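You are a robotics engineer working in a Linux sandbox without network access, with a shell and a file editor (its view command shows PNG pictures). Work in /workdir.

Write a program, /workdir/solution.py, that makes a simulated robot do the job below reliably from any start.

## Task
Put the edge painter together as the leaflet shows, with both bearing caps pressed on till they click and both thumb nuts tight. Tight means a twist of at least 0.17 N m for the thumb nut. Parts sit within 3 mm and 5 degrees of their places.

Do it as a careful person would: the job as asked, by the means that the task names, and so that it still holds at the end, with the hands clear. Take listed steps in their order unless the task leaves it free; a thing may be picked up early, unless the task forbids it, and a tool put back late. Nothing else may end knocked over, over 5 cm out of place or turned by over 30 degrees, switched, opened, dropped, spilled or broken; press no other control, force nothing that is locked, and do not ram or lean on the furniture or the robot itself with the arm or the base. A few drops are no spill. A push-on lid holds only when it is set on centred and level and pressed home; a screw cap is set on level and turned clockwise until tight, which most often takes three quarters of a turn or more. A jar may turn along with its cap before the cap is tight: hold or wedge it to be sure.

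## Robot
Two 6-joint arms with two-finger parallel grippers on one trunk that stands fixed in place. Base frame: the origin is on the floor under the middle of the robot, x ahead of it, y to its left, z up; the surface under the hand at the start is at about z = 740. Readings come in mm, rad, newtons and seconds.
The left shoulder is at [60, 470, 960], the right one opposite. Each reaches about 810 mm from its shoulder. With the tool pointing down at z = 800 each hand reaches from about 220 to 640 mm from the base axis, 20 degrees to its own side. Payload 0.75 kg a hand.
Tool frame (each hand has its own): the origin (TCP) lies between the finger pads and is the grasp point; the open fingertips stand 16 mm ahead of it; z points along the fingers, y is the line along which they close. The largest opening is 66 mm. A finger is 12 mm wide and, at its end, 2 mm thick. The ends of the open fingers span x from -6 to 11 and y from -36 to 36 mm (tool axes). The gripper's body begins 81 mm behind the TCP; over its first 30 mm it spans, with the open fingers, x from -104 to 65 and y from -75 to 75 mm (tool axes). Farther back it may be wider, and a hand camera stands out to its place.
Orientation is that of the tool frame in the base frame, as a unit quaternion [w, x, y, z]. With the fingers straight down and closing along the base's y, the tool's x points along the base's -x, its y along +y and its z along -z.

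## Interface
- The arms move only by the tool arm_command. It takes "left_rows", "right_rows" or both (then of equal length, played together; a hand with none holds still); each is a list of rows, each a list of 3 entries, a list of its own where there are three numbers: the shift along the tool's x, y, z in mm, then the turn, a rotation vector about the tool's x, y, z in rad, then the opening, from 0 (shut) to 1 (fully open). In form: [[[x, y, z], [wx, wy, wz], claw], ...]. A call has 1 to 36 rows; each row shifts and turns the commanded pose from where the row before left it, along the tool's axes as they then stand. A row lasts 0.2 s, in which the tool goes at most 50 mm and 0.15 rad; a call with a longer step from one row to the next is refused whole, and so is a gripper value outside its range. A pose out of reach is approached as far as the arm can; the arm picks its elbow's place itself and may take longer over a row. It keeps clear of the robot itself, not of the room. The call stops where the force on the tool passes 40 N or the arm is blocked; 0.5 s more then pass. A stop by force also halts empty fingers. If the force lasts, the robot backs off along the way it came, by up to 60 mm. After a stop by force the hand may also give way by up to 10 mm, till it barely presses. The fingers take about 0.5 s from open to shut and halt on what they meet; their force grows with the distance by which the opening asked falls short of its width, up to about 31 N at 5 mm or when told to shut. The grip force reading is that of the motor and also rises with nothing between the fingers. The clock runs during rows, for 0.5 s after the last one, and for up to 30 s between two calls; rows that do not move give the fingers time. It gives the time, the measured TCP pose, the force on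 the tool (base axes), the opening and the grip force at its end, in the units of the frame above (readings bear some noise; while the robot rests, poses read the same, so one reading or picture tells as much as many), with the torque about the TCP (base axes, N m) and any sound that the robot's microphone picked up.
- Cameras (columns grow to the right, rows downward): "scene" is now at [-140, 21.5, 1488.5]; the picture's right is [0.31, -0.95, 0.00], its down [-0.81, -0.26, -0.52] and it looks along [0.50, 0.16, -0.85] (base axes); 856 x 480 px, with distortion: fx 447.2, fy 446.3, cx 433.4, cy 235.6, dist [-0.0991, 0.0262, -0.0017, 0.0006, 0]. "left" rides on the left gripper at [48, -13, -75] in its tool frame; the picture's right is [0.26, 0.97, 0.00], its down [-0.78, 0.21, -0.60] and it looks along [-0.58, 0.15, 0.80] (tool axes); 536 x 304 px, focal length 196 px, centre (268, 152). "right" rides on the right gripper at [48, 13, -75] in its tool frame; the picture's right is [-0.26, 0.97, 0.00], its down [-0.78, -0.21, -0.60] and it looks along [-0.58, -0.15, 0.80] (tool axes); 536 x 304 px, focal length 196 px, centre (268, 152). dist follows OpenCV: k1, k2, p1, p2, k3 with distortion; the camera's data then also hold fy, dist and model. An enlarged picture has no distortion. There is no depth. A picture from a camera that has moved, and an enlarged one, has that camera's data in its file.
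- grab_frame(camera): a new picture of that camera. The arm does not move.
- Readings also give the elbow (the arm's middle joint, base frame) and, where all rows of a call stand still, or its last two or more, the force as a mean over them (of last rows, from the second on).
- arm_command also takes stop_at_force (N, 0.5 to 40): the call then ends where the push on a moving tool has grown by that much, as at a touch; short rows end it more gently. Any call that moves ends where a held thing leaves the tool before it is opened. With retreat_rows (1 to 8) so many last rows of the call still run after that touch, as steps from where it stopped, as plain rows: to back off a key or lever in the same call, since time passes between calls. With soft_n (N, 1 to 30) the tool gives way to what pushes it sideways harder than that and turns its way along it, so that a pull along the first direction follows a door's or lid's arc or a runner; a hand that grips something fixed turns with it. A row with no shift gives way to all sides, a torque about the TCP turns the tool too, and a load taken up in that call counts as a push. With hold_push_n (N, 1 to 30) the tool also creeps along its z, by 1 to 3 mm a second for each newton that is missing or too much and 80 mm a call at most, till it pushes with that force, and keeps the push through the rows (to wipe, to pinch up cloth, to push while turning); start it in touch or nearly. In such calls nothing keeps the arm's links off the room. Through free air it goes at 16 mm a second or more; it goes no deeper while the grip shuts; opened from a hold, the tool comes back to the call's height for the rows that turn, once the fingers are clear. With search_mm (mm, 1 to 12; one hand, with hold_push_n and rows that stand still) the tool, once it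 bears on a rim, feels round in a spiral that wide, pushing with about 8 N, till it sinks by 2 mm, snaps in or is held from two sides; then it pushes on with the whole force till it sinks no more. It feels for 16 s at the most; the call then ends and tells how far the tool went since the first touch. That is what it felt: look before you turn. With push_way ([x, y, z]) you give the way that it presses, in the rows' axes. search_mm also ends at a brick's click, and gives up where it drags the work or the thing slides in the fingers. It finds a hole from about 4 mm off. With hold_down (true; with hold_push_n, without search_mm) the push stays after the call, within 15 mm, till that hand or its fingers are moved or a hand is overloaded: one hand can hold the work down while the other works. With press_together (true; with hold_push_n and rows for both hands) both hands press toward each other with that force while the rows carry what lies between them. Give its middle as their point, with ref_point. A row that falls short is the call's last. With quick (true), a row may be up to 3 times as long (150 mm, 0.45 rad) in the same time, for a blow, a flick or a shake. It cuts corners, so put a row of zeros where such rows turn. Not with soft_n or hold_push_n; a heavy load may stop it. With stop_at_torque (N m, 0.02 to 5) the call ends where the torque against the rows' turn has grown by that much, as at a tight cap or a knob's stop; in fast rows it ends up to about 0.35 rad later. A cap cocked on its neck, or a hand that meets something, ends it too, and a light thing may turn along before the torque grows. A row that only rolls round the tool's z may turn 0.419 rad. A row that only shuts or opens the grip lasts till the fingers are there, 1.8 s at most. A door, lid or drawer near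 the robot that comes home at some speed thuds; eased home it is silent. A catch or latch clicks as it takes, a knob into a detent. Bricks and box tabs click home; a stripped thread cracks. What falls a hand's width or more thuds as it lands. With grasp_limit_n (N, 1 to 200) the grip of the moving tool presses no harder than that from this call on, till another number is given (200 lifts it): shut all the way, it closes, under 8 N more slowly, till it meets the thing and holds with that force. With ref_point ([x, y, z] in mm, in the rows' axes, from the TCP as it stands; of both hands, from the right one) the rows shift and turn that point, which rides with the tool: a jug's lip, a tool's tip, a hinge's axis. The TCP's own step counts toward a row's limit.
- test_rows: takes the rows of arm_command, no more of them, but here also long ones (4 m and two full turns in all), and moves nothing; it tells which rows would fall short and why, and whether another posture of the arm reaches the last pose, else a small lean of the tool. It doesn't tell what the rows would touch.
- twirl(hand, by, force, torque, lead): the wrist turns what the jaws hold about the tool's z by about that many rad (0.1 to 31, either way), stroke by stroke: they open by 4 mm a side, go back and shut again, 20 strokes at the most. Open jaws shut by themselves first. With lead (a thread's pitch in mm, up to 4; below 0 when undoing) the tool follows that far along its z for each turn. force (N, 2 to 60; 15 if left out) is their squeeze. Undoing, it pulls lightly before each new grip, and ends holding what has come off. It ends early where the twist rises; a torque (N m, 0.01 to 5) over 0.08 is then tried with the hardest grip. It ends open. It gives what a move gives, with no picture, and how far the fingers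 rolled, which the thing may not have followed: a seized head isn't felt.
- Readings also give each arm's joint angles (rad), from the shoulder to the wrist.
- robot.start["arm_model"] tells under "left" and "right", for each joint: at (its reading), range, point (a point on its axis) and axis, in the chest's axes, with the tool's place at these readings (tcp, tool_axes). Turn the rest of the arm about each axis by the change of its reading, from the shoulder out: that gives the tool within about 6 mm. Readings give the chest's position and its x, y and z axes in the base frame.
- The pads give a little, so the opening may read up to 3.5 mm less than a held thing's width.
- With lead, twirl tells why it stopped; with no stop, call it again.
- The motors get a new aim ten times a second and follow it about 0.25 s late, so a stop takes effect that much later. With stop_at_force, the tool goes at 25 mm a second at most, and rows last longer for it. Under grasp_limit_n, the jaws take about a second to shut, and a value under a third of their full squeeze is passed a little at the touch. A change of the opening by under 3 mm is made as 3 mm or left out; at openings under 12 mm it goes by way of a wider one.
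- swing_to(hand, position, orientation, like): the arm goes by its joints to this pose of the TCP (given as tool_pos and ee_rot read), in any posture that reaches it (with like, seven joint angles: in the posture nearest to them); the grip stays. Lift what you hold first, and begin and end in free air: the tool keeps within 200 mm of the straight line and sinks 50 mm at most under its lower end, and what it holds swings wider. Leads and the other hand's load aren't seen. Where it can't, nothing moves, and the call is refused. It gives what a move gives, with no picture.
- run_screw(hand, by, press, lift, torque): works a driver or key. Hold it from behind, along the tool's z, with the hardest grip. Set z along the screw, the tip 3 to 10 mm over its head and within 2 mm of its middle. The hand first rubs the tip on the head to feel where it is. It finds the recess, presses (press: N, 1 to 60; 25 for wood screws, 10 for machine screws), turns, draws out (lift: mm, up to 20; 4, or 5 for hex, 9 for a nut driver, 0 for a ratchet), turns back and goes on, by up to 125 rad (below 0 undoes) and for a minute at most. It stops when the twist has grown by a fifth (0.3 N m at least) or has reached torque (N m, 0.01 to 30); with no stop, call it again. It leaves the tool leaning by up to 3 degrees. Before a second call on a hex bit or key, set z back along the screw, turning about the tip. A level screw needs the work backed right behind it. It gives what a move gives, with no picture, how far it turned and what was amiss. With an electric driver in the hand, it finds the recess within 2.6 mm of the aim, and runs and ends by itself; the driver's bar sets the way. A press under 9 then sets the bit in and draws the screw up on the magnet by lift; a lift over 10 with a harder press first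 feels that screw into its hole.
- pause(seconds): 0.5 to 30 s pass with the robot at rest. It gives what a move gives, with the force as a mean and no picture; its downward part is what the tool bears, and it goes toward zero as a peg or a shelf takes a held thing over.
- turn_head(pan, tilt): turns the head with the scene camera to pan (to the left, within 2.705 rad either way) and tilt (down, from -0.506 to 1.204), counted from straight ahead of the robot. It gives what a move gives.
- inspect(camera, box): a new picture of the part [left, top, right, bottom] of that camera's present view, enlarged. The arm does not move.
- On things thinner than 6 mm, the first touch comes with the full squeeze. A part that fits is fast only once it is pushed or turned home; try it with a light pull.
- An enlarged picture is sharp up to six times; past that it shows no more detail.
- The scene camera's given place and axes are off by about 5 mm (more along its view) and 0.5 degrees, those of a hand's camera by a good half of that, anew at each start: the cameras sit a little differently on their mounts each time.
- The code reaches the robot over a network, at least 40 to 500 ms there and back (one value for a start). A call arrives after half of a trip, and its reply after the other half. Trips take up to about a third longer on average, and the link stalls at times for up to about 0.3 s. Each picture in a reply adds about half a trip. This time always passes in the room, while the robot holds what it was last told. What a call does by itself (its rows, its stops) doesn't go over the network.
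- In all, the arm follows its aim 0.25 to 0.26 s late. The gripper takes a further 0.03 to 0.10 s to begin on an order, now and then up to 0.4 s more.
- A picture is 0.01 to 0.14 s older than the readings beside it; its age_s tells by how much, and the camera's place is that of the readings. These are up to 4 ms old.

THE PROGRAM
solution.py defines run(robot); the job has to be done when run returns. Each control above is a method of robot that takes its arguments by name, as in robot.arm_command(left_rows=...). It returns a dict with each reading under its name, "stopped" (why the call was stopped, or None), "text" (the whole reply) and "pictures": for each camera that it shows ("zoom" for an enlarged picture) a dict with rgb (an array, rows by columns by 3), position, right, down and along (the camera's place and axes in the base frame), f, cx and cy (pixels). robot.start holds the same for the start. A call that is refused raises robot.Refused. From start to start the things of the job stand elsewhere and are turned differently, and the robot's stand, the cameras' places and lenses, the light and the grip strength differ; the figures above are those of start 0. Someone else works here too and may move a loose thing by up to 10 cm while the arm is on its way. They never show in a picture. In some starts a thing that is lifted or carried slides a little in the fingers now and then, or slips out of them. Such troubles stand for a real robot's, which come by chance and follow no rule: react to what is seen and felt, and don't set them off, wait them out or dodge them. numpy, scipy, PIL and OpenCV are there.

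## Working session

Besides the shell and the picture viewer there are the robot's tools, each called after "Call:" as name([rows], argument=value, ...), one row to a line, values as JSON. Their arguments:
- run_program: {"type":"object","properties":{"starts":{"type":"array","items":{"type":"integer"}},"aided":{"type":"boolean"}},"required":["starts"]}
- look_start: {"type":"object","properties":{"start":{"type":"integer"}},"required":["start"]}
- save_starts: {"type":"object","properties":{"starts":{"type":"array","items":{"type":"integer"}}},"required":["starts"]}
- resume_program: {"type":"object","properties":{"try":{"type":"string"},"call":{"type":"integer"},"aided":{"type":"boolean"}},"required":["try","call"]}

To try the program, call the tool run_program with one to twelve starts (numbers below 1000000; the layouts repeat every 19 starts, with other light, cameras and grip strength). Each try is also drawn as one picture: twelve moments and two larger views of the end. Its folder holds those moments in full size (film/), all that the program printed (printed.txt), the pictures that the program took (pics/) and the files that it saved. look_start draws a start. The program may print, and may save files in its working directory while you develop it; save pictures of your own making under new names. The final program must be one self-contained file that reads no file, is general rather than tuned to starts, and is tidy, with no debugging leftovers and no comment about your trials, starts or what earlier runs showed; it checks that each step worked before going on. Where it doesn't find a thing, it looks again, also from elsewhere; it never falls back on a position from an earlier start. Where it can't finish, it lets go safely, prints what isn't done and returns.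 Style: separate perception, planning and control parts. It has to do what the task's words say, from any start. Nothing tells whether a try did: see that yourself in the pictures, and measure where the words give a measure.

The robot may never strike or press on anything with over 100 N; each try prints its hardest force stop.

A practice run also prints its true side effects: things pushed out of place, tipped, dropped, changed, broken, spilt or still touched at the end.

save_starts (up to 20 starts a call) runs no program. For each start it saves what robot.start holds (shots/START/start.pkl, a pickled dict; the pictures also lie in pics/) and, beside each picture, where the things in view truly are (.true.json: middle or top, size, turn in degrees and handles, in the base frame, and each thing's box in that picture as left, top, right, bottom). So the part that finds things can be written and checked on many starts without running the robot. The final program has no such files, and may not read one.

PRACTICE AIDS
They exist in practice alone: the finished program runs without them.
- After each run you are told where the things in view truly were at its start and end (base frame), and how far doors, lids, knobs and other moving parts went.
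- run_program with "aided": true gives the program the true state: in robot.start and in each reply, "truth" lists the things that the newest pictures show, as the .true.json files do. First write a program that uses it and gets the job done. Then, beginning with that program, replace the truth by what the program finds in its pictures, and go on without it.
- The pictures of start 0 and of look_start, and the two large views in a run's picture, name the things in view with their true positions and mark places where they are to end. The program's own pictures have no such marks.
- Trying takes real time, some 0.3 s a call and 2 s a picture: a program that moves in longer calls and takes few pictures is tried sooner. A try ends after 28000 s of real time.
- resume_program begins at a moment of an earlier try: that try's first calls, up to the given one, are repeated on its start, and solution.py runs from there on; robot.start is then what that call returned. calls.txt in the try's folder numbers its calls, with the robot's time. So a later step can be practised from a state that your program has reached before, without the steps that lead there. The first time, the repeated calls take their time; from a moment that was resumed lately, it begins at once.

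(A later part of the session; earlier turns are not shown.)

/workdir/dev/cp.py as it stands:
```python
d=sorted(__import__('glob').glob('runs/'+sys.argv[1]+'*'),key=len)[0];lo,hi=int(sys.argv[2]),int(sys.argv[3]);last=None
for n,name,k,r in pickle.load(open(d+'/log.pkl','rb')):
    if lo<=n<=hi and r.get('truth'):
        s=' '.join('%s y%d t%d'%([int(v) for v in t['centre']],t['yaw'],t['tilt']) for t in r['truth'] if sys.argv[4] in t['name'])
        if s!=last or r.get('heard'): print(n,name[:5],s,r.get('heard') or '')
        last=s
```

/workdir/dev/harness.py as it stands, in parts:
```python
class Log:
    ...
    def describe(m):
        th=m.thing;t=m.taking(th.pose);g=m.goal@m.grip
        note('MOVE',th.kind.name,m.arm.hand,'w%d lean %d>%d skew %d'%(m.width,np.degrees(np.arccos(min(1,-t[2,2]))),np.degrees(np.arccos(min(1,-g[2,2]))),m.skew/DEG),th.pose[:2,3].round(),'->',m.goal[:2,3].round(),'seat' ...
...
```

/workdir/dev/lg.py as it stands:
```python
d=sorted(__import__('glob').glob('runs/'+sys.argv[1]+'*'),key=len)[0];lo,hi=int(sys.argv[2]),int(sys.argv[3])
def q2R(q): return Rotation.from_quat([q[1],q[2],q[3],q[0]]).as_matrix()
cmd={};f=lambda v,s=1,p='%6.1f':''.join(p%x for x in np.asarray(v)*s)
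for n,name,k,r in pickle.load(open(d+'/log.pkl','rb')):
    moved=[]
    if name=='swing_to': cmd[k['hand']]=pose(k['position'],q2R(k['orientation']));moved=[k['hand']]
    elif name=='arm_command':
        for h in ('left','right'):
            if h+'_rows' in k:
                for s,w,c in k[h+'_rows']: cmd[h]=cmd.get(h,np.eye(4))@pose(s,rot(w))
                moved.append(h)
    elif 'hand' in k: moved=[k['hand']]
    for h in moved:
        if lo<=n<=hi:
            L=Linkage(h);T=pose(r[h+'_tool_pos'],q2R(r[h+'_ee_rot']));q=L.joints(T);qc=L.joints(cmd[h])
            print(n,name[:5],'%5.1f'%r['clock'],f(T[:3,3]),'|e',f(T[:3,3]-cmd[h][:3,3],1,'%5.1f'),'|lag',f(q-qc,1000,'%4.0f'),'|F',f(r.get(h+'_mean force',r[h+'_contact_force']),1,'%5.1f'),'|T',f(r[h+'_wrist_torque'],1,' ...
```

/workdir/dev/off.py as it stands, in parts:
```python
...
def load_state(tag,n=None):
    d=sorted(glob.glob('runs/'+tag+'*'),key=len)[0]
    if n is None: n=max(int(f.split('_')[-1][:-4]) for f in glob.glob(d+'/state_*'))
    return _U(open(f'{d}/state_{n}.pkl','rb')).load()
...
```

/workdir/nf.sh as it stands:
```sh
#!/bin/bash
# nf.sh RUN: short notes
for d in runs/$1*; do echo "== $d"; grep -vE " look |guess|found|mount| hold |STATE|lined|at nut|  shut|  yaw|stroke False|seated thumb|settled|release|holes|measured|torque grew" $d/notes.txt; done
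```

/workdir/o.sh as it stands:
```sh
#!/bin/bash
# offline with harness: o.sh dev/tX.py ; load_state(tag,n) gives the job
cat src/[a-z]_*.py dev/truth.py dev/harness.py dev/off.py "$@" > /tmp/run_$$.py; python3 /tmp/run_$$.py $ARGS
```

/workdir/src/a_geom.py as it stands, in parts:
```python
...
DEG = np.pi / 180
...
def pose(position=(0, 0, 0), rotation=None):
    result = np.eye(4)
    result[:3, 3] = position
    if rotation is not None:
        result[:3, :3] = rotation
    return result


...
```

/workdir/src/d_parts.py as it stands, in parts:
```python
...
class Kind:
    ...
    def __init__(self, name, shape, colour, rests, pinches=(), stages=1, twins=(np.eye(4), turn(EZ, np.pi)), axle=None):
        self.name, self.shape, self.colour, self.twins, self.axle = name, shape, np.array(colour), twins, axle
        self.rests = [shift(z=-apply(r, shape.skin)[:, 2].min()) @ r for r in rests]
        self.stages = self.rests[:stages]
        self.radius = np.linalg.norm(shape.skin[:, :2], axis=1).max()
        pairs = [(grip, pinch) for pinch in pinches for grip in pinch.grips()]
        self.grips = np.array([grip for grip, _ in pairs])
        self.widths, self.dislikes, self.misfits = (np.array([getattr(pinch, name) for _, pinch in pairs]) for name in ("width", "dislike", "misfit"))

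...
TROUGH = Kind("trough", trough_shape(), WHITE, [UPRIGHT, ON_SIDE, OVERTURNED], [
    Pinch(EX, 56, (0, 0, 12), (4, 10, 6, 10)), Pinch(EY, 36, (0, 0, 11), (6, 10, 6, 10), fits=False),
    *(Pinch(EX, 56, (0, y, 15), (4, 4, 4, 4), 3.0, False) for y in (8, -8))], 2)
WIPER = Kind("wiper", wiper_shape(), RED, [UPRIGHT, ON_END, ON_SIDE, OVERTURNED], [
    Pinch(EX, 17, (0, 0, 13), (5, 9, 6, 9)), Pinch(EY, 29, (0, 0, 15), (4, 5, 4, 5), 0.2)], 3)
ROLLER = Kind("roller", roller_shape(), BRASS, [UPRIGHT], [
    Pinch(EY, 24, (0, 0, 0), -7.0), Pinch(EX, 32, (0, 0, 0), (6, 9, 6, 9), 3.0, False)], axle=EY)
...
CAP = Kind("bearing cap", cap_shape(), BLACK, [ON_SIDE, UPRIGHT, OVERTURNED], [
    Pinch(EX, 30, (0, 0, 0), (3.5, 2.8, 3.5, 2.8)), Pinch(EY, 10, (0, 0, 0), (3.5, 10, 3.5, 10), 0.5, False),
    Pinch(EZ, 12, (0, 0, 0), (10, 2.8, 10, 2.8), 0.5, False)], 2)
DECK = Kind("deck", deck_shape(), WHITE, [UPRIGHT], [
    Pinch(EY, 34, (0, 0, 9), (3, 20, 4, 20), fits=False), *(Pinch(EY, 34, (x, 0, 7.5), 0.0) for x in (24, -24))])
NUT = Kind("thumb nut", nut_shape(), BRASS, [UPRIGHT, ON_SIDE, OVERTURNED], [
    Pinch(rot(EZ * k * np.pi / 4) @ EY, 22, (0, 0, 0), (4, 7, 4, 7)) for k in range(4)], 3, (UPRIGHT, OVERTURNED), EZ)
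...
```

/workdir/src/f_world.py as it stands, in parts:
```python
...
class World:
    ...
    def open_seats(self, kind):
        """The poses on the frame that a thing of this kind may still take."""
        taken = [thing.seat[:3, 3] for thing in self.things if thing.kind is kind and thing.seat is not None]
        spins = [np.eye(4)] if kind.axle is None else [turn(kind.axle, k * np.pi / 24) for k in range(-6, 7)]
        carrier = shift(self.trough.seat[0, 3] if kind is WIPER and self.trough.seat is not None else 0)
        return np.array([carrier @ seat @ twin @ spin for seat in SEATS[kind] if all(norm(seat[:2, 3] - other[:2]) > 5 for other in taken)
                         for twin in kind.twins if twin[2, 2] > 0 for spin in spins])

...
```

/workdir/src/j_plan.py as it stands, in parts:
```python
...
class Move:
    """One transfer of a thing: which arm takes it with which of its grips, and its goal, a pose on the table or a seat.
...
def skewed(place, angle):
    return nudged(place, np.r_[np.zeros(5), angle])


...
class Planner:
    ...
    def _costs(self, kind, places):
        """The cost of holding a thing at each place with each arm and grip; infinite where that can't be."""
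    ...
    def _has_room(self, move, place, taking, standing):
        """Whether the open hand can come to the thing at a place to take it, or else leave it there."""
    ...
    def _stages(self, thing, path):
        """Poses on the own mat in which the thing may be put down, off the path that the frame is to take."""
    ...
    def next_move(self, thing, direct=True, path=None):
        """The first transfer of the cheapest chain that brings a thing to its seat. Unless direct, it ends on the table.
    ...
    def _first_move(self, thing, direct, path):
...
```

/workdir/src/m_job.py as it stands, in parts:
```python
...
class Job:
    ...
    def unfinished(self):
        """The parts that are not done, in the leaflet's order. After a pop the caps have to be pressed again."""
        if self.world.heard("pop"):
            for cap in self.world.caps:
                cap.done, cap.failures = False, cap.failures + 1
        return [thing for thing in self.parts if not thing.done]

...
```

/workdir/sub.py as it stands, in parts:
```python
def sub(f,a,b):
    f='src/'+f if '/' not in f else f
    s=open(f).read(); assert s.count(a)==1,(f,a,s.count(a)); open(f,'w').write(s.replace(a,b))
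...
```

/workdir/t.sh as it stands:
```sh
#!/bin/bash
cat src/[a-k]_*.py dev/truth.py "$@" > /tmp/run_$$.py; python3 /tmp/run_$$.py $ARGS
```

```bash
cd /workdir; cat dev/off.py; cat > dev/t70.py <<'EOF'
for tag,n in (('037_start60',323),('037_start62',205)):
    job=load_state(tag,n);w=job.world;p=job.planner
    print(tag)
    for t in w.things: print('  ',t.kind.name,None if t.pose is None else (t.pose[:3,3].round(0), t.pose[:3,:3].round(2).tolist() if t.kind is CAP else round(np.degrees(np.arctan2(t.pose[1,0],t.pose[0,0])))),t.seat is not None,t.done)
    th=job.unfinished()[0]
    standing=w.standing(th)
    for skew in p.SKEWS:
        c=p._costs(CAP,[skewed(th.pose,skew)])[0]
        ok=np.isfinite(c).any(0)
        n_ok=0
        for g in np.nonzero(ok)[0]:
            m=Move(th,p.arms[0],g,th.pose,None,skew)
            n_ok+=p._has_room(m,th.pose,True,standing)
        print('skew',round(skew/DEG),'reach',np.isfinite(c).sum(1),'room',n_ok)
    seats=w.open_seats(CAP)
    c=p._costs(CAP,w.frame.pose@seats)+CAP.misfits
    for i,s in enumerate(seats):
        ok=np.nonzero(np.isfinite(c[i]).any(0))[0]
        print('seat',s[:3,3],np.isfinite(c[i]).sum(1),sum(p._has_room(Move(th,p.arms[0],g,w.frame.pose@s,s),w.frame.pose@s,False,standing) for g in ok))
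EOF
./o.sh dev/t70.py
```

```text
import glob
class _L: n=0;truth=None
LOG=_L()
def load_state(tag,n=None):
    d=sorted(glob.glob('runs/'+tag+'*'),key=len)[0]
    if n is None: n=max(int(f.split('_')[-1][:-4]) for f in glob.glob(d+'/state_*'))
    return _U(open(f'{d}/state_{n}.pkl','rb')).load()
def describe(m):
    th=m.thing;t=m.taking(th.pose);g=m.goal@m.grip;q=m.arm.calibration.joints(t);q2=m.arm.calibration.joints(g)
    return '%s%d %d>%d q%.2f>%.2f%s'%(m.arm.hand[0],m.width,np.degrees(np.arccos(min(1,-t[2,2]))),np.degrees(np.arccos(min(1,-g[2,2]))),q[2],q2[2],('!' if m.seat is not None else '')+(' skew%d'%(m.skew/DEG) if m.skew else ''))
037_start60
   frame (array([421.,  95., 740.]), 15) False False
   cradle (array([287., 237., 740.]), 91) False False
   roller (array([287., 236., 764.]), 91) True True
   deck (array([ 433., -176.,  740.]), 70) False False
   trough (array([483., 239., 740.]), 144) True True
   wiper (array([271., -96., 740.]), 49) True True
   thumb nut (array([458., -52., 747.]), 0) False False
   thumb nut (array([325., -72., 747.]), 13) False False
   bearing cap (array([302.,  -0., 746.]), [[-0.71, 0.71, -0.0], [-0.71, -0.71, 0.0], [0.0, 0.0, 1.0]]) True True
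   bearing cap (array([289.,  92., 745.]), [[-0.17, 0.0, 0.99], [-0.99, 0.0, -0.17], [-0.0, -1.0, 0.0]]) False False
skew -16 reach [21  0] room 13
skew -8 reach [22  0] room 13
skew 8 reach [36 11] room 28
skew 16 reach [31 12] room 27
skew 0 reach [26  2] room 17
seat [  0.  -23.5  51.5] [18  7] 25
seat [  0.  -23.5  51.5] [18  7] 25
037_start62
   frame (array([342.,  10., 739.]), 12) False False
   cradle (array([451., 193., 740.]), 76) False False
   roller (array([451., 193., 764.]), 77) True True
   deck (array([ 401., -141.,  740.]), 28) False False
   trough (array([342., 272., 740.]), 164) True True
   wiper (array([547., 159., 740.]), 135) True True
   thumb nut (array([266.,  62., 747.]), 0) False False
   thumb nut (array([381., 100., 747.]), -1) False False
   bearing cap (array([555., -65., 745.]), [[0.98, -0.0, -0.19], [0.19, 0.0, 0.98], [-0.0, -1.0, 0.0]]) False False
   bearing cap (array([253., 147., 745.]), [[-0.4, 0.0, -0.92], [-0.92, 0.0, 0.4], [0.0, 1.0, 0.0]]) False False
skew -16 reach [0 8] room 7
skew -8 reach [0 9] room 8
skew 8 reach [ 0 10] room 9
skew 16 reach [0 7] room 6
skew 0 reach [ 0 10] room 9
seat [ 0.  23.5 51.5] [18 17] 27
seat [ 0.  23.5 51.5] [18 17] 27
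seat [  0.  -23.5  51.5] [16 21] 28
seat [  0.  -23.5  51.5] [16 21] 28
```

View /workdir/runs/037_start60/film.png

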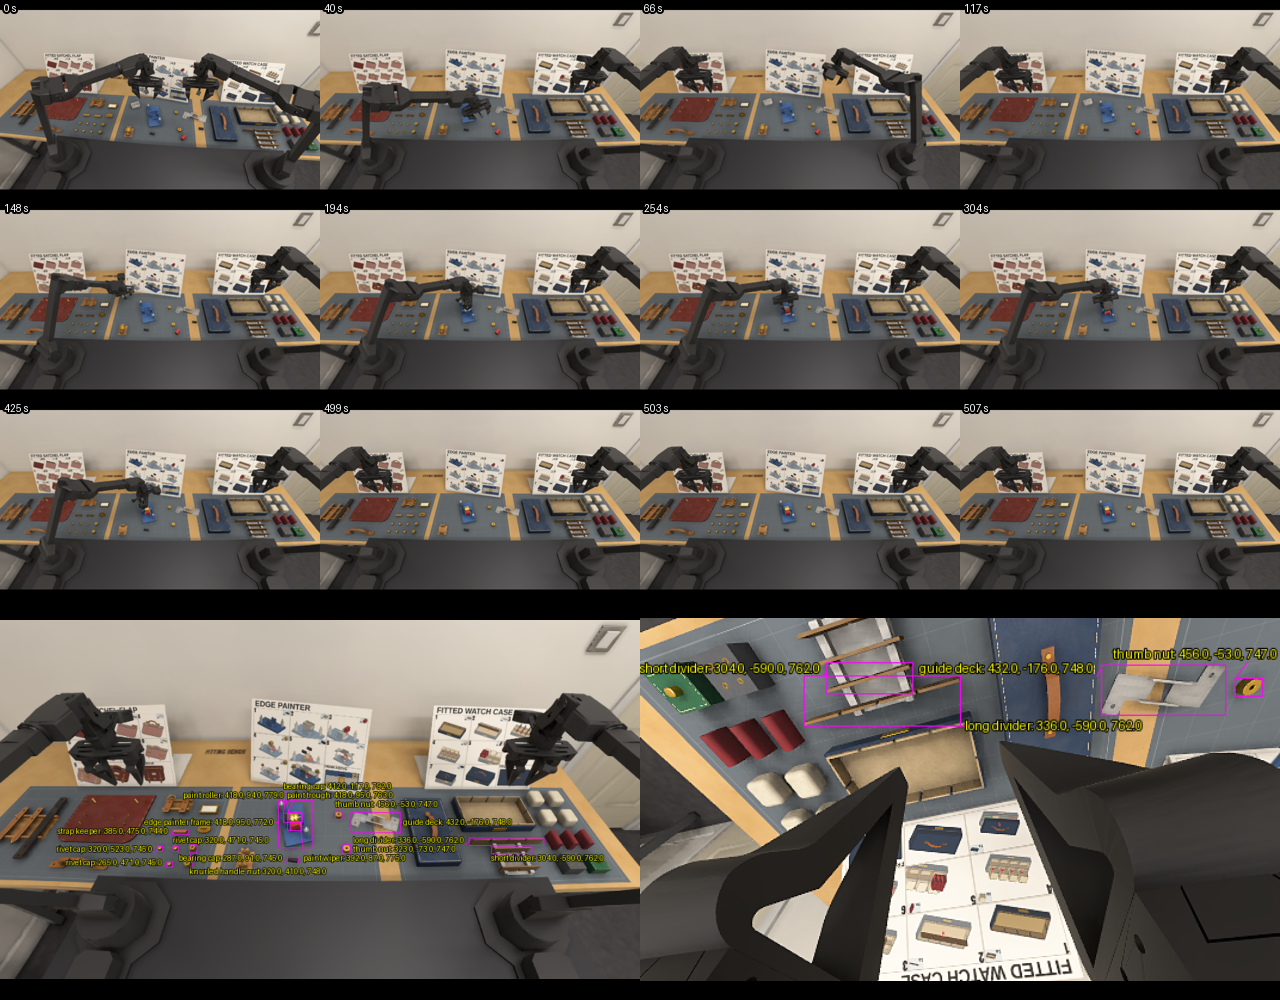

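```bash
cd /workdir; cat > dev/t71.py <<'EOF'
import time
for tag,n in (('037_start60',323),('037_start62',205)):
    job=load_state(tag,n);w=job.world;p=job.planner
    th=job.unfinished()[0]
    orig=p._cheapest_chain;cnt=[0];last=[None]
    def cc(costs,goals,direct):
        cnt[0]+=1;last[0]=(costs.copy(),goals);r=orig(costs,goals,direct);return r
    p._cheapest_chain=cc
    t=time.time();m=p._first_move(th,True,None);print(tag,m,cnt,time.time()-t,w.leaflet_line)
    costs,goals=last[0]
    print('stage finite',np.isfinite(costs[goals:-5]).any((1,2)).sum(),len(costs)-goals-5)
    start=np.isfinite(costs[-5:]).any(0); print('start grips',[np.nonzero(s)[0] for s in start])
    st=np.isfinite(costs[goals:-5]);link=(st&start).any((1,2));print('linked',link.sum())
    goal=np.isfinite(costs[:goals]).any(0);print('goal grips',[np.nonzero(s)[0] for s in goal]);g1=(st&goal).any((1,2));print('to goal',g1.sum(),(g1&link).sum())
    s=p._stages(th,w.frame.pose[None]);print(sorted({tuple(x[:2,3].round().astype(int).tolist()) for x in s}))
EOF
./o.sh dev/t71.py
```

```text
037_start60 None [12] 0.2693920135498047 170
stage finite 640 640
start grips [array([ 14,  16,  17,  18,  19,  20,  21,  23,  25,  27,  29, 250, 252, 254, 255, 256, 257, 258, 259, 260, 261, 262, 263, 264, 265, 266, 267, 268, 269, 270, 271, 272, 273, 274, 275]), array([266, 267, 268, 269, 270, 271, 272, 273, 274, 275, 277, 279])]
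linked 0
goal grips [array([ 0,  1,  2,  3,  4,  5,  6,  7,  8,  9, 10, 11, 12, 13, 84, 85, 86, 87, 88, 89, 90, 91, 92, 93, 94, 95]), array([ 8, 10, 11, 12, 13, 14, 15, 82, 83, 84, 85, 86, 87, 89])]
to goal 427 0
[(261, -139), (261, -119), (261, -99), (262, -79), (262, -39), (262, 1), (262, 21), (262, 61), (262, 101), (262, 141), (281, -139), (281, -119), (282, 1), (282, 21), (321, -139), (341, -139), (383, 221), (383, 241), (403, 221), (403, 281), (423, 241), (443, 240), (443, 260), (443, 280), (463, 240), (463, 260), (463, 280), (483, 220), (483, 240), (483, 260), (483, 280), (502, 0), (503, 240), (503, 260), (521, -140), (522, -60), (522, 0), (523, 240), (523, 260), (523, 280)]
037_start62 None [1] 0.11485433578491211 170
stage finite 640 640
start grips [array([], dtype=int64), array([250, 252, 254, 255, 256, 257, 258, 259, 260, 261])]
linked 0
goal grips [array([ 0,  1,  2,  3,  4,  5,  6,  7,  8,  9, 10, 11, 12, 13, 84, 85, 86, 87, 88, 89, 90, 91, 92, 93, 94, 95]), array([ 0,  1,  2,  3,  4,  5,  6,  7,  8,  9, 10, 11, 12, 13, 14, 15, 82, 83, 84, 85, 86, 87, 88, 89, 90, 91, 92, 93, 94, 95])]
to goal 426 0
[(266, 215), (266, 235), (268, -165), (268, -145), (286, 215), (286, 235), (306, 195), (307, -105), (307, 115), (326, 175), (326, 195), (327, 155), (346, 175), (346, 235), (347, 155), (366, 215), (467, 95), (487, 15), (487, 55), (487, 95), (488, -185), (507, -25), (507, 15), (507, 55), (507, 75), (508, -185), (508, -165), (527, -104), (527, -84), (527, -64), (527, -44), (527, -4), (527, 36), (527, 56), (527, 76), (527, 116), (527, 136), (527, 156), (528, -164), (528, -124)]
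```

```bash
cd /workdir; python3 - <<'EOF'
from sub import *
sub('d_parts.py','''        self.stages = self.rests[:stages]
''','''        self.stages = list({tuple((rest @ twin)[2, :3].round()): rest @ twin for rest in self.rests[:stages] for twin in twins}.values())
''')
EOF
cat sub.py; cat > dev/t72.py <<'EOF'
for k in (TROUGH,WIPER,CAP,NUT,ROLLER,DECK): print(k.name,[s[2].round(1).tolist() for s in k.stages])
for tag,n in (('037_start60',323),('037_start62',205)):
    job=load_state(tag,n);w=job.world;p=job.planner
    th=job.unfinished()[0]
    print(th.kind is CAP, len(th.kind.stages))
    print(describe(p.next_move(th)))
EOF
./o.sh dev/t72.py; ./nf.sh 037_start58 | tail -60;  grep STATE runs/037_start58/notes.txt | tail
```

```text
def sub(f,a,b):
    f='src/'+f if '/' not in f else f
    s=open(f).read(); assert s.count(a)==1,(f,a,s.count(a)); open(f,'w').write(s.replace(a,b))
def between(f,a,b,new):
    f='src/'+f if '/' not in f else f
    s=open(f).read(); assert s.count(a)==1,(f,a,s.count(a)); i=s.index(a); j=s.index(b,i+1) if b else len(s); open(f,'w').write(s[:i]+new+s[j:])
trough [[0.0, 0.0, 1.0, 0.0], [0.0, 1.0, 0.0, 18.0], [0.0, -1.0, 0.0, 18.0]]
wiper [[0.0, 0.0, 1.0, 0.0], [-1.0, 0.0, 0.0, 8.5], [1.0, 0.0, 0.0, 8.5], [0.0, 1.0, 0.0, 14.5], [0.0, -1.0, 0.0, 14.5]]
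bearing cap [[0.0, 1.0, 0.0, 5.0], [0.0, -1.0, 0.0, 5.0], [0.0, 0.0, 1.0, 6.0]]
thumb nut [[0.0, -0.0, 1.0, 7.0], [0.0, 0.0, -1.0, 7.0], [0.0, 1.0, 0.0, 10.8], [0.0, -1.0, -0.0, 10.8]]
roller [[0.0, 0.0, 1.0, 16.1]]
deck [[0.0, 0.0, 1.0, 0.0]]
True 3
l30 0>0 q1.70>1.72
True 3
r12 22>22 q1.00>1.28
305 rest bearing cap 0.78 [-0.  1. -0.]
308 MOVE bearing cap left w30 lean 0>0 skew 0 [495. 179.] -> [480. 330.] 
326 TROUBLE the bearing cap slipped out of the fingers
333 survey misses bearing cap 0.19 159
336 rest bearing cap 0.77 [-0.  1. -0.]
339 MOVE bearing cap left w30 lean 37>52 skew 0 [481. 329.] -> [480. 330.] 
361 put down [0.8 0.1 -0.4 | -0.1 -0.0 -0.2]
361 MOVE bearing cap left w30 lean 7>7 skew 0 [481. 330.] -> [402. 119.] seat
385 lowered bearing cap [-0.1 -0.1 -2.2 | 0.2 0.2 0.2]
386 rubbed [-0.3 -1.0 -4.9 | 0.2 0.2 -0.3]
388 lowered bearing cap [-0.2 -1.1 -1.2 | 0.2 0.2 -0.2]
393 seated bearing cap [-0.3 0.6 -0.2 | -1.2 -1.1 -0.1] 0.77 276
402 pressing 14 [1.4 0.3 1.9 | -0.2 -0.0 -0.1] False
403 EXTRA arm_command None {'heard': 'snap'}
403 pressed True [1.3 0.3 0.8 | -0.2 0.0 -0.1]
407 seated bearing cap [-0.4 -0.3 -0.5 | -1.3 -1.0 0.0] 0.83 254
411 MOVE deck right w34 lean 0>0 skew 0 [425. -96.] -> [338. -50.] 
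436 put down [0.3 1.2 -0.1 | -0.0 0.0 -0.1]
436 MOVE deck left w34 lean 7>7 skew 0 [339. -48.] -> [399.  96.] seat
468 lowered deck [-0.6 0.0 -3.8 | 1.0 0.3 -0.1]
471 lowered deck [-0.8 0.3 0.4 | -0.1 0.0 -0.1]
476 seated deck [0.5 -0.7 -0.1 | 0.1 -0.7 0.0] 0.84 481
481 MOVE thumb nut left w22 lean 0>0 skew 0 [296. 241.] -> [334.  76.] seat
506 lowered thumb nut [0.2 0.2 -3.9 | 0.4 0.5 0.0]
508 lowered thumb nut [0.4 -0.6 -0.8 | 0.3 0.5 0.0]
608 stroke True 1.23 -0.08 20.40
619 stroke True 2.60 -0.08 20.80
628 firmed True 2.15 -0.07 20.40
631   final yaw ([401.0, 94.0], 173.0, [153.0])
635 MOVE thumb nut right w22 lean 14>14 skew 0 [ 244. -113.] -> [279.  11.] 
666 put down [2.3 0.9 -0.1 | 0.1 0.1 -4.0]
666 MOVE thumb nut left w22 lean 0>0 skew 0 [281.  12.] -> [464. 116.] seat
683 TROUBLE the thumb nut slipped out of the fingers
690 survey misses thumb nut 0.30 179
693 rest thumb nut 0.67 [ 0.  1. -0.]
693 MOVE thumb nut right w22 lean 37>52 skew 0 [283.  22.] -> [318.  -9.] 
722 put down [2.3 1.5 -0.3 | -0.1 -0.1 -3.2]
722 MOVE thumb nut left w22 lean 0>0 skew 0 [321.  -8.] -> [465. 116.] seat
739 TROUBLE the thumb nut slipped out of the fingers
747 MOVE thumb nut left w22 lean 0>0 skew 0 [321.  -9.] -> [465. 116.] seat
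751 sought thumb nut [0.8 -3.2 -0.1 | 0.0 0.0 7.9] 0.26 0.74 340
772 lowered thumb nut [-0.0 0.6 -2.2 | 0.4 0.1 -0.0]
773 rubbed [-0.2 0.1 -7.2 | 0.5 0.4 0.1]
775 lowered thumb nut [-0.2 0.4 -5.3 | 0.7 0.6 0.1]
786 TROUBLE the thumb nut does not sit in its place
793 MOVE thumb nut left w22 lean 10>7 skew 0 [464. 115.] -> [338. -10.] 
808 TROUBLE the thumb nut slipped out of the fingers
815 survey misses thumb nut 0.35 174
818 rest thumb nut 0.79 [0. 0. 1.]
818 MOVE thumb nut right w22 lean 37>52 skew 0 [335.  19.] -> [318. -69.] 
847 put down [-3.5 -5.8 -0.0 | -0.1 -0.0 -0.0]
847 MOVE thumb nut right w22 lean 15>14 skew 0 [315. -75.] -> [258. -89.] 
873 put down [0.2 1.9 -0.1 | 0.0 0.0 2.6]
873 MOVE thumb nut right w22 lean 52>37 skew 0 [258. -87.] -> [299.  11.] 
889 TROUBLE the thumb nut slipped out of the fingers
897 survey misses thumb nut 0.39 182
900 rest thumb nut 0.50 [0. 1. 0.]
900 TROUBLE there is no way to move the thumb nut
907 TROUBLE there is no way to move the thumb nut
909 TROUBLE there is no way to move the thumb nut
631 STATE thumb nut
681 STATE insert
686 STATE thumb nut
742 STATE thumb nut
761 STATE insert
789 STATE thumb nut
811 STATE thumb nut
892 STATE thumb nut
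903 STATE thumb nut
907 STATE thumb nut
```

```bash
cd /workdir; cat src/l_skills*
```

```text
# ======================================================================== control: skills

class Skills:
    """What the hands can do. One arm works at a time, while the other is parked."""
    SEATED = 2.6  # the height over its seat above which a part has not gone in
    HOLE_SHADE, PRESS_GAP = 0.85, 14.0
    STROKE, NUT_GAP, NUT_DEPTH, NUT_PUSH = 5.3, 31.0, 4.5, 9.0
    NUT_CAUGHT, NUT_DOWN = 4.6, 2.4  # heights over its seat below which a nut has caught the thread, and is on the deck
    TIGHT, FIRM = 0.18, 0.24  # N m

    def __init__(self, robot, world):
        self.world = world
        self.arms = [Arm(robot, world, hand) for hand in ("left", "right")]
        self.sight, self.planner = Sight(robot, world), Planner(world, self.arms)

    def park(self, but=None):
        for arm in self.arms:
            if arm is not but:
                arm.park()

    def _go(self, arm, tool, gap=None):
        self.park(but=arm)
        if arm.load is None:
            arm.claw = (gap or Gripper.WIDEST) / Gripper.WIDEST
        arm.travel(tool)

    def withdraw(self):
        """Backs the arms out of whatever they were doing. What they carry stays in the fingers."""
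        for arm in self.arms:
            if arm.aim is not None and not arm.parked:
                with contextlib.suppress(Trouble):
                    arm.relax()
                with contextlib.suppress(Trouble):
                    if arm.load is None:
                        arm.open_to(arm.gap + 6)
                    arm.slide(arm.tool() @ shift(z=-30) if arm.load is None else shift(z=30) @ arm.tool(), free=False)

    def calibrate(self, arm):
        """Finds the camera's place on the hand, and from a few views of the mat how the arm truly stands."""
        for count in range(4):
            self._go(arm, self.planner.calibration_view(arm, count == 0))
            for gap in (30, Gripper.WIDEST) * (count < 2):
                arm.open_to(gap)
                self.sight.find_mount(arm)
            self.sight.look(arm, apply(arm.tool() @ arm.mount, corners((-60, -40, 200), (60, 40, 200))))
        arm.calibrated = True

    def _view(self, thing, point, distance, facing=EZ):
        """Brings a free hand's camera to look at a point; gives its arm, or None if no hand gets there."""
        arm, tool, _ = self.planner.view(thing, point, distance, facing)
        if arm:
            self._go(arm, tool)
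        return arm

    def sweep(self):
        """Searches the workplace with the hands' cameras till no thing is lost."""
        for y, x in itertools.product((0, -140, 140, -280, 260), (-160, -20, 120)):
            point = apply(self.world.mat, (x, y, 0))
            arm = self.world.lost() and self._view(None, point, 260)
            if arm:
                with contextlib.suppress(Trouble):
                    self.sight.look(arm, point + corners((-70, -70, 0), (70, 70, 0)))
                    self.sight.seek_nearby()

    def examine(self, thing):
        """Makes sure on which side a thing lies, and which way a cap's holes face."""
        point, sides = thing.pose[:3, 3], [unit(side * thing.pose[:3, 2] + 0.3 * EZ) for side in (1, -1)]
        facing = min(sides, key=lambda side: self.planner.view(thing, point, 200, side)[2]) if thing.kind is CAP else EZ
        arm = self._view(thing, point, 200, facing)
        if arm is None:
            raise Trouble("no camera gets a view of the " + thing.kind.name)
        self.sight.rest_of(arm, thing)
        if thing.kind is CAP:
            flips = [UPRIGHT, turn(EY, np.pi)]
            shades = [self.sight.hole_shade(thing.pose @ flip) for flip in flips]
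            for k, flip in enumerate(flips):
                face = -(thing.pose @ flip)[:3, 2]
                if shades[k] is None and (shades[1 - k] or 1) > self.HOLE_SHADE and face[2] > -0.5:
                    self.sight.look_at(self._view(thing, point, 200, unit(face + 0.3 * EZ)) or arm, thing)
                    shades[k] = self.sight.hole_shade(thing.pose @ flip)
            thing.pose = thing.pose @ flips[np.argmin([shade or self.HOLE_SHADE for shade in shades])]
        thing.examined = True

    def _take_hold(self, move):
        arm, thing = move.arm, move.thing
        self._go(arm, move.taking(thing.pose) @ shift(z=-50), move.wide)
        self.sight.look_at(arm, thing)
        arm.poise(move.taking(thing.pose), 6.0)
        self.sight.look_at(arm, thing)
        target, planned = move.taking(thing.pose), inv(move.grip)
        arm.settle(target, 1.0)
        if not arm.shut_on(move.width):
            raise Trouble("the fingers missed the " + thing.kind.name)
        miss = offset(inv(arm.tool()) @ target @ planned, planned)
        arm.take(thing, move.width, nudged(planned, miss * (1, 0, 1, 0, 1, 0)))

    def _let_go(self, move):
        move.arm.release(move.parting)
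        move.arm.slide(move.arm.tool() @ shift(z=-35))

    def transfer(self, move):
        """Takes a thing, unless it is in the hand already, and brings it to the move's goal."""
        arm = move.arm
        if arm.load is None:
            self._take_hold(move)
            self.sight.watch_load(arm, lifted=False)
            arm.slide(shift(z=35) @ arm.tool(), free=False)
        if move.seat is None:
            self._set_down(move)
        else:
            self._insert(move)

    def _set_down(self, move):
        arm, thing = move.arm, move.thing

        def tool(height):
            axes = (move.goal @ move.grip)[:3, :3]
            return pose(move.goal[:3, 3] + height * EZ - axes @ arm.hold[:3, 3], axes)

        self._go(arm, tool(22))
        with contextlib.suppress(Trouble):
            self.sight.watch_load(arm)
        arm.poise(tool(0), 6.0)
        arm.line_up(tool(0), 6.0, 10, 1.5)
        if arm.lower(tool(0)[2, 3], 0.7 * arm.LIGHT_PUSH) > 7:
            raise Trouble("something is in the way of the " + thing.kind.name)
        note("release", offset(arm.tool(), tool(0)))
        thing.put(move.goal, 2, 2)
        self._let_go(move)
        self.sight.look_at(arm, thing)
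        note("put down", offset(thing.pose, move.goal))

    def drag(self, move):
        """Slides the frame over the table, since it is too heavy to lift."""
        arm, frame = move.arm, move.thing
        self._take_hold(move)
        try:
            arm.drag(move.goal @ inv(frame.pose) @ arm.tool())
            arm.relax()
        finally:
            step = offset(arm.tool() @ arm.hold, frame.pose)
            frame.put(nudged(frame.pose, step * (1, 1, 0, 0, 0, 1)), 2, 2)
            self._let_go(move)
        self.sight.look_at(arm, frame)
        note("dragged", offset(frame.pose, move.goal))

    def _insert(self, move):
        """Lines the thing in hand up with its seat and lowers it home; tries again from wherever it catches."""
        arm, thing, frame = move.arm, move.thing, self.world.frame
        level, end = ENTRY[thing.kind], REST_HEIGHT.get(thing.kind, 0.0)

        def tool(height):
            return shift(z=height) @ frame.pose @ move.seat @ inv(arm.hold)

        def height():
            return arm.tool()[2, 3] - tool(0)[2, 3]

        def watch():
            self.sight.watch_load(arm)
            self.sight.confirm(frame)
            if thing.kind is not ROLLER and norm(rotvec(arm.hold @ move.grip)) > 9 * DEG:
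                raise Trouble("the %s has turned in the fingers" % thing.kind.name)

        def sinks(touch, depth):
            """Bears lightly on the thing at the height touch, and feels round till it has sunk below depth."""
            arm.lower(tool(touch)[2, 3], arm.LIGHT_PUSH)
            note("lowered", thing.kind.name, offset(arm.tool(), tool(touch)))
            for radius in (2.0, 3.3, 4.6):
                if height() > depth:
                    arm.rub(tool(touch), radius)
                    note("rubbed", offset(arm.tool(), tool(touch)))
            return height() <= depth

        self._go(arm, tool(level + 24))
        watch()
        for attempt in range(4):
            arm.poise(tool(level), 7.0)
            watch()
            arm.line_up(pose(0.7 * (attempt > 1) * rot(EZ * 2.1 * attempt)[0]) @ tool(level), 7.0, thing.kind.radius, 0.55)
            if sinks(level, level - 2.2):
                if height() > end + 5:
                    arm.slide(tool(end + 2), 5.0, False)
                if sinks(end, end + self.SEATED):
                    break
        else:
            raise Trouble("the %s does not go into its place" % thing.kind.name)
        arm.relax()
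        thing.seat, thing.clicked = shift(z=end) @ move.seat, False
        self._let_go(move)

    def check_seat(self, thing):
        """Looks whether a thing sits on its seat, also from elsewhere. If it does not, it counts as loose or lost."""
        frame, arm = self.world.frame, next((arm for arm in self.arms if not arm.parked), None)
        for side in range(3):
            if side or arm is None:
                arm = self._view(frame, (frame.pose @ thing.seat)[:3, 3], 160, unit(EZ + rot(EZ * 2.1 * side)[0] * 0.6))
            place = arm and self.sight.seat_error(arm, thing)
            if place is not None and thing.kind.sits(place, thing.seat):
                if thing.kind is TROUGH:
                    thing.seat = shift(np.clip(place[0, 3], -1, 1) - thing.seat[0, 3]) @ thing.seat
                return
        if thing.kind is NUT and place is not None and NUT.sits(place, shift(z=-THREAD_LENGTH) @ thing.seat):
            place = place @ OVERTURNED  # it slides down the stud if it is upside down
        thing.seat, thing.done = None, False
        thing.pose, thing.covariance = None if place is None else frame.pose @ place, spread(1.5, 2.5)
        raise Trouble("the %s does not sit in its place" % thing.kind.name)

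    def clip(self, cap):
        """Presses on a cap with the fingertips, harder and harder, till it clicks. It may have clicked as it was set on."""
        frame, home = self.world.frame, shift(z=SEATS[CAP][0][2, 3] - cap.seat[2, 3]) @ cap.seat
        arm, grip = self.planner.presser(home)

        def tool(height):
            return shift(z=height) @ frame.pose @ grip

        self._go(arm, tool(24), self.PRESS_GAP)
        self.sight.look_at(arm, frame)
        arm.poise(tool(REST_HEIGHT[CAP]), 6.0)
        self.sight.look_at(arm, frame)
        arm.line_up(tool(REST_HEIGHT[CAP]), 6.0, 10, 0.9)
        arm.lower(tool(REST_HEIGHT[CAP])[2, 3], arm.LIGHT_PUSH)
        cap.clicked |= self.world.heard("snap")
        for force in (14, 20, 25)[:2 if cap.clicked else 3]:
            miss = offset(arm.tool(), tool(0))
            note("pressing", force, miss, cap.clicked)
            if miss[2] < -3 or norm(miss[:2]) > 5:
                raise Trouble("the fingers have slid off the bearing cap")
            arm.press(force)
            if self.world.heard("snap"):
                cap.seat, cap.clicked = home, True
                break
        note("pressed", cap.clicked, offset(arm.tool(), tool(0)))
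        arm.relax()
        arm.slide(arm.tool() @ shift(z=-35))
        if not cap.clicked:
            raise Trouble("the bearing cap does not click")

    def _over_nut(self, arm, nut, aside, roll):
        """The pose in which the upright hand holds a nut, aside of its TCP, with its last joint at the reading roll."""
        centre = (self.world.frame.pose @ nut.seat)[:3, 3]
        return upright(arm, centre + (Gripper.TIP[2] - self.NUT_DEPTH) * EZ, roll) @ shift(-aside)

    def _grip_nut(self, arm, nut, aside, roll):
        """Turns the open hand back, measures the nut's height and takes hold of it anew. Gives that height over its seat."""
        side, home = arm.linkage.side, SEATS[NUT][0][2, 3]
        arm.relax()
        arm.open_to(self.NUT_GAP)
        arm.roll(side * (arm.q[5] - roll), pace=0.4, rest=1)
        place = self.sight.seat_error(arm, nut)
        if place is None or norm(place[:2, 3] - nut.seat[:2, 3]) > 3:
            raise Trouble("the thumb nut is not on its stud")
        nut.seat = shift(z=np.clip(place[2, 3], home, home + THREAD_LENGTH + 1) - nut.seat[2, 3]) @ nut.seat
        target = self._over_nut(arm, nut, aside, roll)
        arm.line_up(target, 0.0, 12, 0.9)
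        if abs(arm.tool()[2, 3] - target[2, 3]) > 2.2:
            arm.poise(target, 5.0)
            arm.settle(target, 0.9)
        arm.relax()
        note("at nut", offset(arm.tool(), target), nut.seat[2, 3] - home)
        if not arm.shut_on(NUT.widths[0]):
            raise Trouble("the fingers missed the thumb nut on its stud")
        return nut.seat[2, 3] - home

    def screw(self, nut):
        """Runs a nut down its stud stroke by stroke, till it is on the deck and resists with the twist asked for."""
        arm = self.planner.turner((self.world.frame.pose @ nut.seat)[:3, 3])
        start, stopped, stops = arm.linkage.side * self.STROKE / 2, False, 0
        self._go(arm, shift(z=25) @ self._over_nut(arm, nut, 2.0, start), self.NUT_GAP)
        self.sight.look_at(arm, self.world.frame)
        arm.poise(self._over_nut(arm, nut, 2.0, start), 1.5)
        for _ in range(13):
            aside, angle = (3.5, 1.5) if stopped else (2.0, self.STROKE)
            height = self._grip_nut(arm, nut, aside, start)
            if height > self.NUT_CAUGHT:
                arm.press(self.NUT_PUSH)
            stopped = arm.roll(angle, aside, stop_at_torque=self.TIGHT)
            note("stroke", stopped, arm.q[5], arm.twist, arm.gap)
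            stops += stopped and height < self.NUT_DOWN
            if stops == 2:
                break
            nut.seat = shift(z=-min(height, THREAD_PITCH * angle / (2 * np.pi)) * (not stopped)) @ nut.seat
        if not stops:
            raise Trouble("the thumb nut does not get tight")
        for _ in range(2):
            self._grip_nut(arm, nut, 3.5, start)
            stopped = arm.roll(1.0, 3.5, stop_at_torque=self.FIRM)
            note("firmed", stopped, arm.q[5], arm.twist, arm.gap)
            if stopped:
                break
        arm.open_to(self.NUT_GAP)
        arm.slide(arm.tool() @ shift(z=-30))
```

```bash
cd /workdir; ARGS="037_start58 672 686" ./t.sh dev/lg.py; ARGS="037_start58 660 690 thumb" ./t.sh dev/cp.py; ARGS="037_start58 728 742" ./t.sh dev/lg.py; ARGS="037_start58 720 745 thumb" ./t.sh dev/cp.py; ARGS="037_start58 797 811" ./t.sh dev/lg.py;  ARGS="037_start58 790 815 thumb" ./t.sh dev/cp.py; ARGS="037_start58 880 892" ./t.sh dev/lg.py; ARGS="037_start58 872 910 thumb" ./t.sh dev/cp.py
```

```text
672 arm_c 1155.5  281.4   5.2 766.5 |e  -3.5  5.8 -7.6 |lag   -0   9  12   4   5  -2 |F  -1.5  3.8  1.4 |T   0.06  0.05 -0.03 |g 34.4 
675 arm_c 1158.0  282.2   4.5 766.7 |e  -1.6  2.8 -7.0 |lag    1  11   4  -3  -2   6 |F  -1.0  1.8  0.5 |T  -0.07 -0.01 -0.01 |g 34.4 
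676 arm_c 1159.5  281.3   6.1 761.5 |e  -1.3  2.1 -5.0 |lag    2   7   6  -5  -5   9 |F  -1.5  0.1  1.2 |T  -0.02 -0.02  0.01 |g 34.4 
677 arm_c 1161.0  281.1   6.3 761.0 |e  -1.5  2.3 -5.5 |lag    2   8   6  -3  -5   5 |F  -0.3  0.9  3.0 |T  -0.01 -0.03  0.02 |g 20.4 
680 arm_c 1163.7  281.9   5.4 763.1 |e  -4.4  7.5-21.6 |lag    1  40   2   1   2  -1 |F   1.3 -1.5 -1.2 |T   0.08  0.08 -0.01 |g 20.4 
681 arm_c 1165.5  281.3   7.1 793.8 |e  -4.8  9.4-29.3 |lag    1  50  12  -1  -5   2 |F   0.2  0.8 -1.6 |T  -0.14 -0.02  0.02 |g 20.4 
682 arm_c 1168.0  297.2  15.3 848.0 |e -161.4-97.2 -4.1 |lag  348 -50 106  29 -203144 |F   1.6 -2.3  0.3 |T   0.10  0.04  0.01 |g 0.0 stopped in row 5 (left hand): the held thing left the tool; 
683 swing 1169.1  297.2  15.5 848.0 |e  -2.5  4.1-15.1 |lag    0  25   8   0  -1  -0 |F   0.2 -0.2 -0.5 |T   0.00  0.04 -0.01 |g 0.0 
684 arm_c 1170.2  297.3  15.5 848.1 |e  -2.4  3.9-14.9 |lag    0  25   7   1  -1  -7 |F   0.8  0.0 -0.2 |T  -0.01  0.01 -0.01 |g 0.0 
685 arm_c 1171.8  297.4  15.5 848.2 |e  -2.3  3.9-14.8 |lag    0  25   7   0  -1   1 |F   0.3 -0.6 -0.1 |T  -0.03  0.01 -0.02 |g 6.0 
686 arm_c 1173.8  297.0  15.9 877.3 |e  -2.7  6.1-27.9 |lag   -1  47  13   1  -1  -3 |F  -0.2  0.8 -1.6 |T  -0.08  0.00  0.01 |g 6.0 
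660 arm_c [336, 73, 800] y-34 t0 [283, 13, 753] y39 t1 
661 arm_c [336, 73, 800] y-34 t0 [282, 11, 747] y38 t0 
677 arm_c [336, 73, 800] y-34 t0 [282, 10, 747] y39 t0 
680 arm_c [336, 73, 800] y-34 t0 [283, 9, 749] y39 t0 
681 arm_c [336, 73, 800] y-34 t0 [282, 11, 780] y40 t0 
682 arm_c [336, 73, 800] y-34 t0 [283, 22, 751] y-5 t90 
729 arm_c 1257.9  316.1 -16.3 768.7 |e  -3.8  2.3 -5.4 |lag    5   4  12  -1  -4   5 |F  -0.9  1.0  1.2 |T   0.04  0.06  0.05 |g 34.0 
732 arm_c 1260.5  316.5 -16.0 768.3 |e  -2.6  2.4 -7.2 |lag    2  11   4   1   0   5 |F  -1.4  1.9 -0.2 |T  -0.08  0.01  0.00 |g 34.0 
733 arm_c 1262.0  315.6 -13.8 760.9 |e  -2.0  1.9 -5.3 |lag    2   7   6  -1  -4   5 |F  -0.5  1.5  0.8 |T  -0.01  0.00  0.04 |g 34.0 
734 arm_c 1263.5  315.8 -13.5 760.6 |e  -1.8  2.2 -5.6 |lag    2   6   8  -3  -7   6 |F  -0.3 -0.3  1.4 |T   0.08  0.03  0.02 |g 20.8 
737 arm_c 1265.9  316.2 -12.5 761.1 |e  -5.6  8.8-25.2 |lag    2  43   4  -4   5  -0 |F  -0.7  2.2 -2.2 |T  -0.07 -0.05  0.01 |g 20.8 
738 arm_c 1267.6  316.3 -12.7 794.0 |e  -5.2  8.5-30.8 |lag    2  54   4  -4   3   1 |F  -1.2  0.6 -2.0 |T  -0.07 -0.06  0.00 |g 0.0 stopped in row 4 (left hand): the held thing left the tool; 
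739 swing 1268.7  316.1 -13.0 794.1 |e  -3.6  4.5-16.1 |lag    1  27   5   3  -1  -5 |F   0.4 -0.7 -1.6 |T  -0.02  0.02 -0.03 |g 0.0 
740 arm_c 1269.8  316.1 -13.0 794.1 |e  -3.3  4.7-16.3 |lag    1  26   7   2  -3  -5 |F  -0.2 -0.5 -0.8 |T  -0.01  0.03 -0.01 |g 0.0 
741 arm_c 1271.3  316.3 -12.8 794.1 |e  -3.1  4.9-16.3 |lag    1  26   6  -2  -2   3 |F   0.9 -1.3 -0.2 |T   0.04  0.05  0.00 |g 6.0 
742 arm_c 1273.0  315.4 -11.1 822.7 |e  -4.7  8.6-30.7 |lag    0  50  11  -2   2   1 |F   0.1  1.3 -2.1 |T  -0.07  0.00  0.01 |g 6.0 
734 arm_c [336, 73, 800] y-34 t0 [323, -10, 747] y179 t180 
737 arm_c [336, 73, 800] y-34 t0 [323, -9, 747] y179 t180 
738 arm_c [336, 73, 800] y-34 t0 [324, -14, 747] y-176 t180 
797 arm_c 1367.5  465.6 112.5 822.4 |e  -6.1  2.5 -7.0 |lag    4   7  10  -1  11   7 |F  -2.9  2.1  1.1 |T   0.00  0.06  0.00 |g 34.0 
800 arm_c 1370.0  466.1 112.4 822.6 |e  -2.3  1.0 -6.2 |lag    1  10   3   1   0  -0 |F  -2.6  1.4  0.5 |T  -0.04 -0.05  0.00 |g 34.0 
801 arm_c 1371.9  464.9 113.8 814.3 |e  -1.7  0.7 -4.7 |lag    1   7   2   1  -0  -1 |F  -0.2  1.1 -0.1 |T  -0.05 -0.07 -0.05 |g 34.0 
802 arm_c 1373.4  464.5 113.5 814.0 |e  -2.1  0.4 -5.0 |lag    1   8   1   3   1   1 |F   0.1 -0.6  1.2 |T   0.06  0.05  0.02 |g 20.8 
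805 arm_c 1375.9  464.4 113.4 814.3 |e  -7.1  4.9-25.1 |lag    2  40  11  -1  -2   6 |F   0.4  1.4 -0.6 |T   0.01 -0.01  0.01 |g 20.8 
806 arm_c 1377.7  464.1 114.4 846.2 |e  -6.3  5.3-30.9 |lag    2  48  16  -4  -7   6 |F   0.0  0.7 -2.8 |T  -0.05 -0.07  0.01 |g 20.8 
807 arm_c 1381.9  334.5 -15.6 784.0 |e  -1.3  1.5 -3.3 |lag   -1   5   2   4   3  -6 |F  -0.4 -0.6  0.4 |T   0.10 -0.02  0.02 |g 0.0 stopped in row 16 (left hand): the held thing left the tool;
808 swing 1383.0  334.9 -15.8 784.0 |e  -3.8  4.4-16.1 |lag    2  25   7   1  -4  -1 |F   0.2  1.5 -1.1 |T  -0.08  0.00  0.03 |g 0.0 
809 arm_c 1384.1  335.0 -15.9 784.1 |e  -4.1  4.6-15.9 |lag    1  26   4   1   1  -1 |F   1.4 -0.7 -0.2 |T  -0.05  0.00  0.01 |g 0.0 
810 arm_c 1385.7  335.0 -15.8 784.1 |e  -4.1  4.7-15.9 |lag    1  26   5   1   1  -1 |F   0.7 -1.1 -0.3 |T   0.00  0.00  0.03 |g 6.0 
811 arm_c 1387.3  334.5 -10.4 811.3 |e  -4.8  2.6-26.1 |lag    4  54 -14   2   8  -2 |F   2.8 -3.7 -1.1 |T  -0.08 -0.04  0.01 |g 6.0 
790 arm_c [336, 73, 800] y-34 t0 [465, 115, 800] y84 t180 
802 arm_c [336, 73, 800] y-34 t0 [465, 116, 800] y83 t180 
805 arm_c [336, 73, 800] y-34 t0 [465, 116, 800] y84 t180 
806 arm_c [336, 73, 800] y-34 t0 [465, 117, 832] y83 t180 
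807 arm_c [336, 73, 800] y-34 t0 [337, 18, 747] y-4 t0 
881 arm_c 1505.8  274.9 -81.6 780.1 |e  -5.0 -2.9-12.5 |lag    5  25   4  -5  -5   1 |F  -2.2 -2.3  0.3 |T   0.04 -0.05 -0.05 |g 33.2 
882 arm_c 1506.9  277.1 -81.5 780.6 |e  -4.7 -4.8-16.7 |lag    1  38  -0  -4  -0   2 |F   2.3  2.6 -1.9 |T  -0.05  0.07  0.08 |g 33.2 
883 arm_c 1508.0  277.3 -81.6 780.5 |e  -1.6 -3.0 -8.0 |lag   -1  16   2  -3  -2   3 |F  -2.6 -1.9  0.7 |T   0.00 -0.03 -0.06 |g 33.2 
884 arm_c 1509.6  275.7 -83.0 774.7 |e  -0.8 -2.0 -5.4 |lag   -1  11   0  -3  -2   3 |F  -0.2 -0.8  1.1 |T  -0.01  0.04  0.04 |g 33.2 
885 arm_c 1511.1  275.3 -83.8 773.2 |e  -1.2 -2.8 -6.9 |lag   -1  12   4  -5  -5   2 |F  -2.3 -2.1  1.0 |T   0.03  0.03 -0.02 |g 20.4 
888 arm_c 1515.5  275.9 -84.2 808.7 |e  -2.1 -5.2-21.4 |lag   -2  51  -9  -8   1   1 |F   0.4  0.1 -0.5 |T  -0.04  0.06 -0.02 |g 0.0 stopped in row 5 (right hand): the held thing left the tool;
889 swing 1516.7  275.9 -84.3 808.7 |e  -2.8 -4.1-14.1 |lag   -1  33  -1  -3   1   3 |F   1.3  2.1 -0.6 |T  -0.04  0.03  0.01 |g 0.0 
890 arm_c 1517.8  275.9 -84.3 808.7 |e  -2.8 -4.0-14.1 |lag   -1  33  -1  -3   1   3 |F   0.8  0.9 -0.7 |T  -0.04 -0.03 -0.04 |g 0.0 
891 arm_c 1519.4  275.5 -84.8 807.5 |e  -3.2 -4.5-15.3 |lag   -1  31   6  -4  -5   1 |F   2.3  2.4 -0.7 |T  -0.02  0.08  0.05 |g 6.0 
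892 arm_c 1521.0  299.6 -84.9 827.4 |e  -2.8 -0.7 -6.1 |lag    3  12   3  -1  -1  -1 |F  -4.2 -3.0  0.4 |T   0.01 -0.04 -0.05 |g 6.0 
872 grab_ [336, 73, 800] y-34 t0 [260, -88, 751] y90 t90 
885 arm_c [336, 73, 800] y-34 t0 [260, -87, 751] y91 t91 
888 arm_c [336, 73, 800] y-34 t0 [256, -106, 751] y-9 t90 
```

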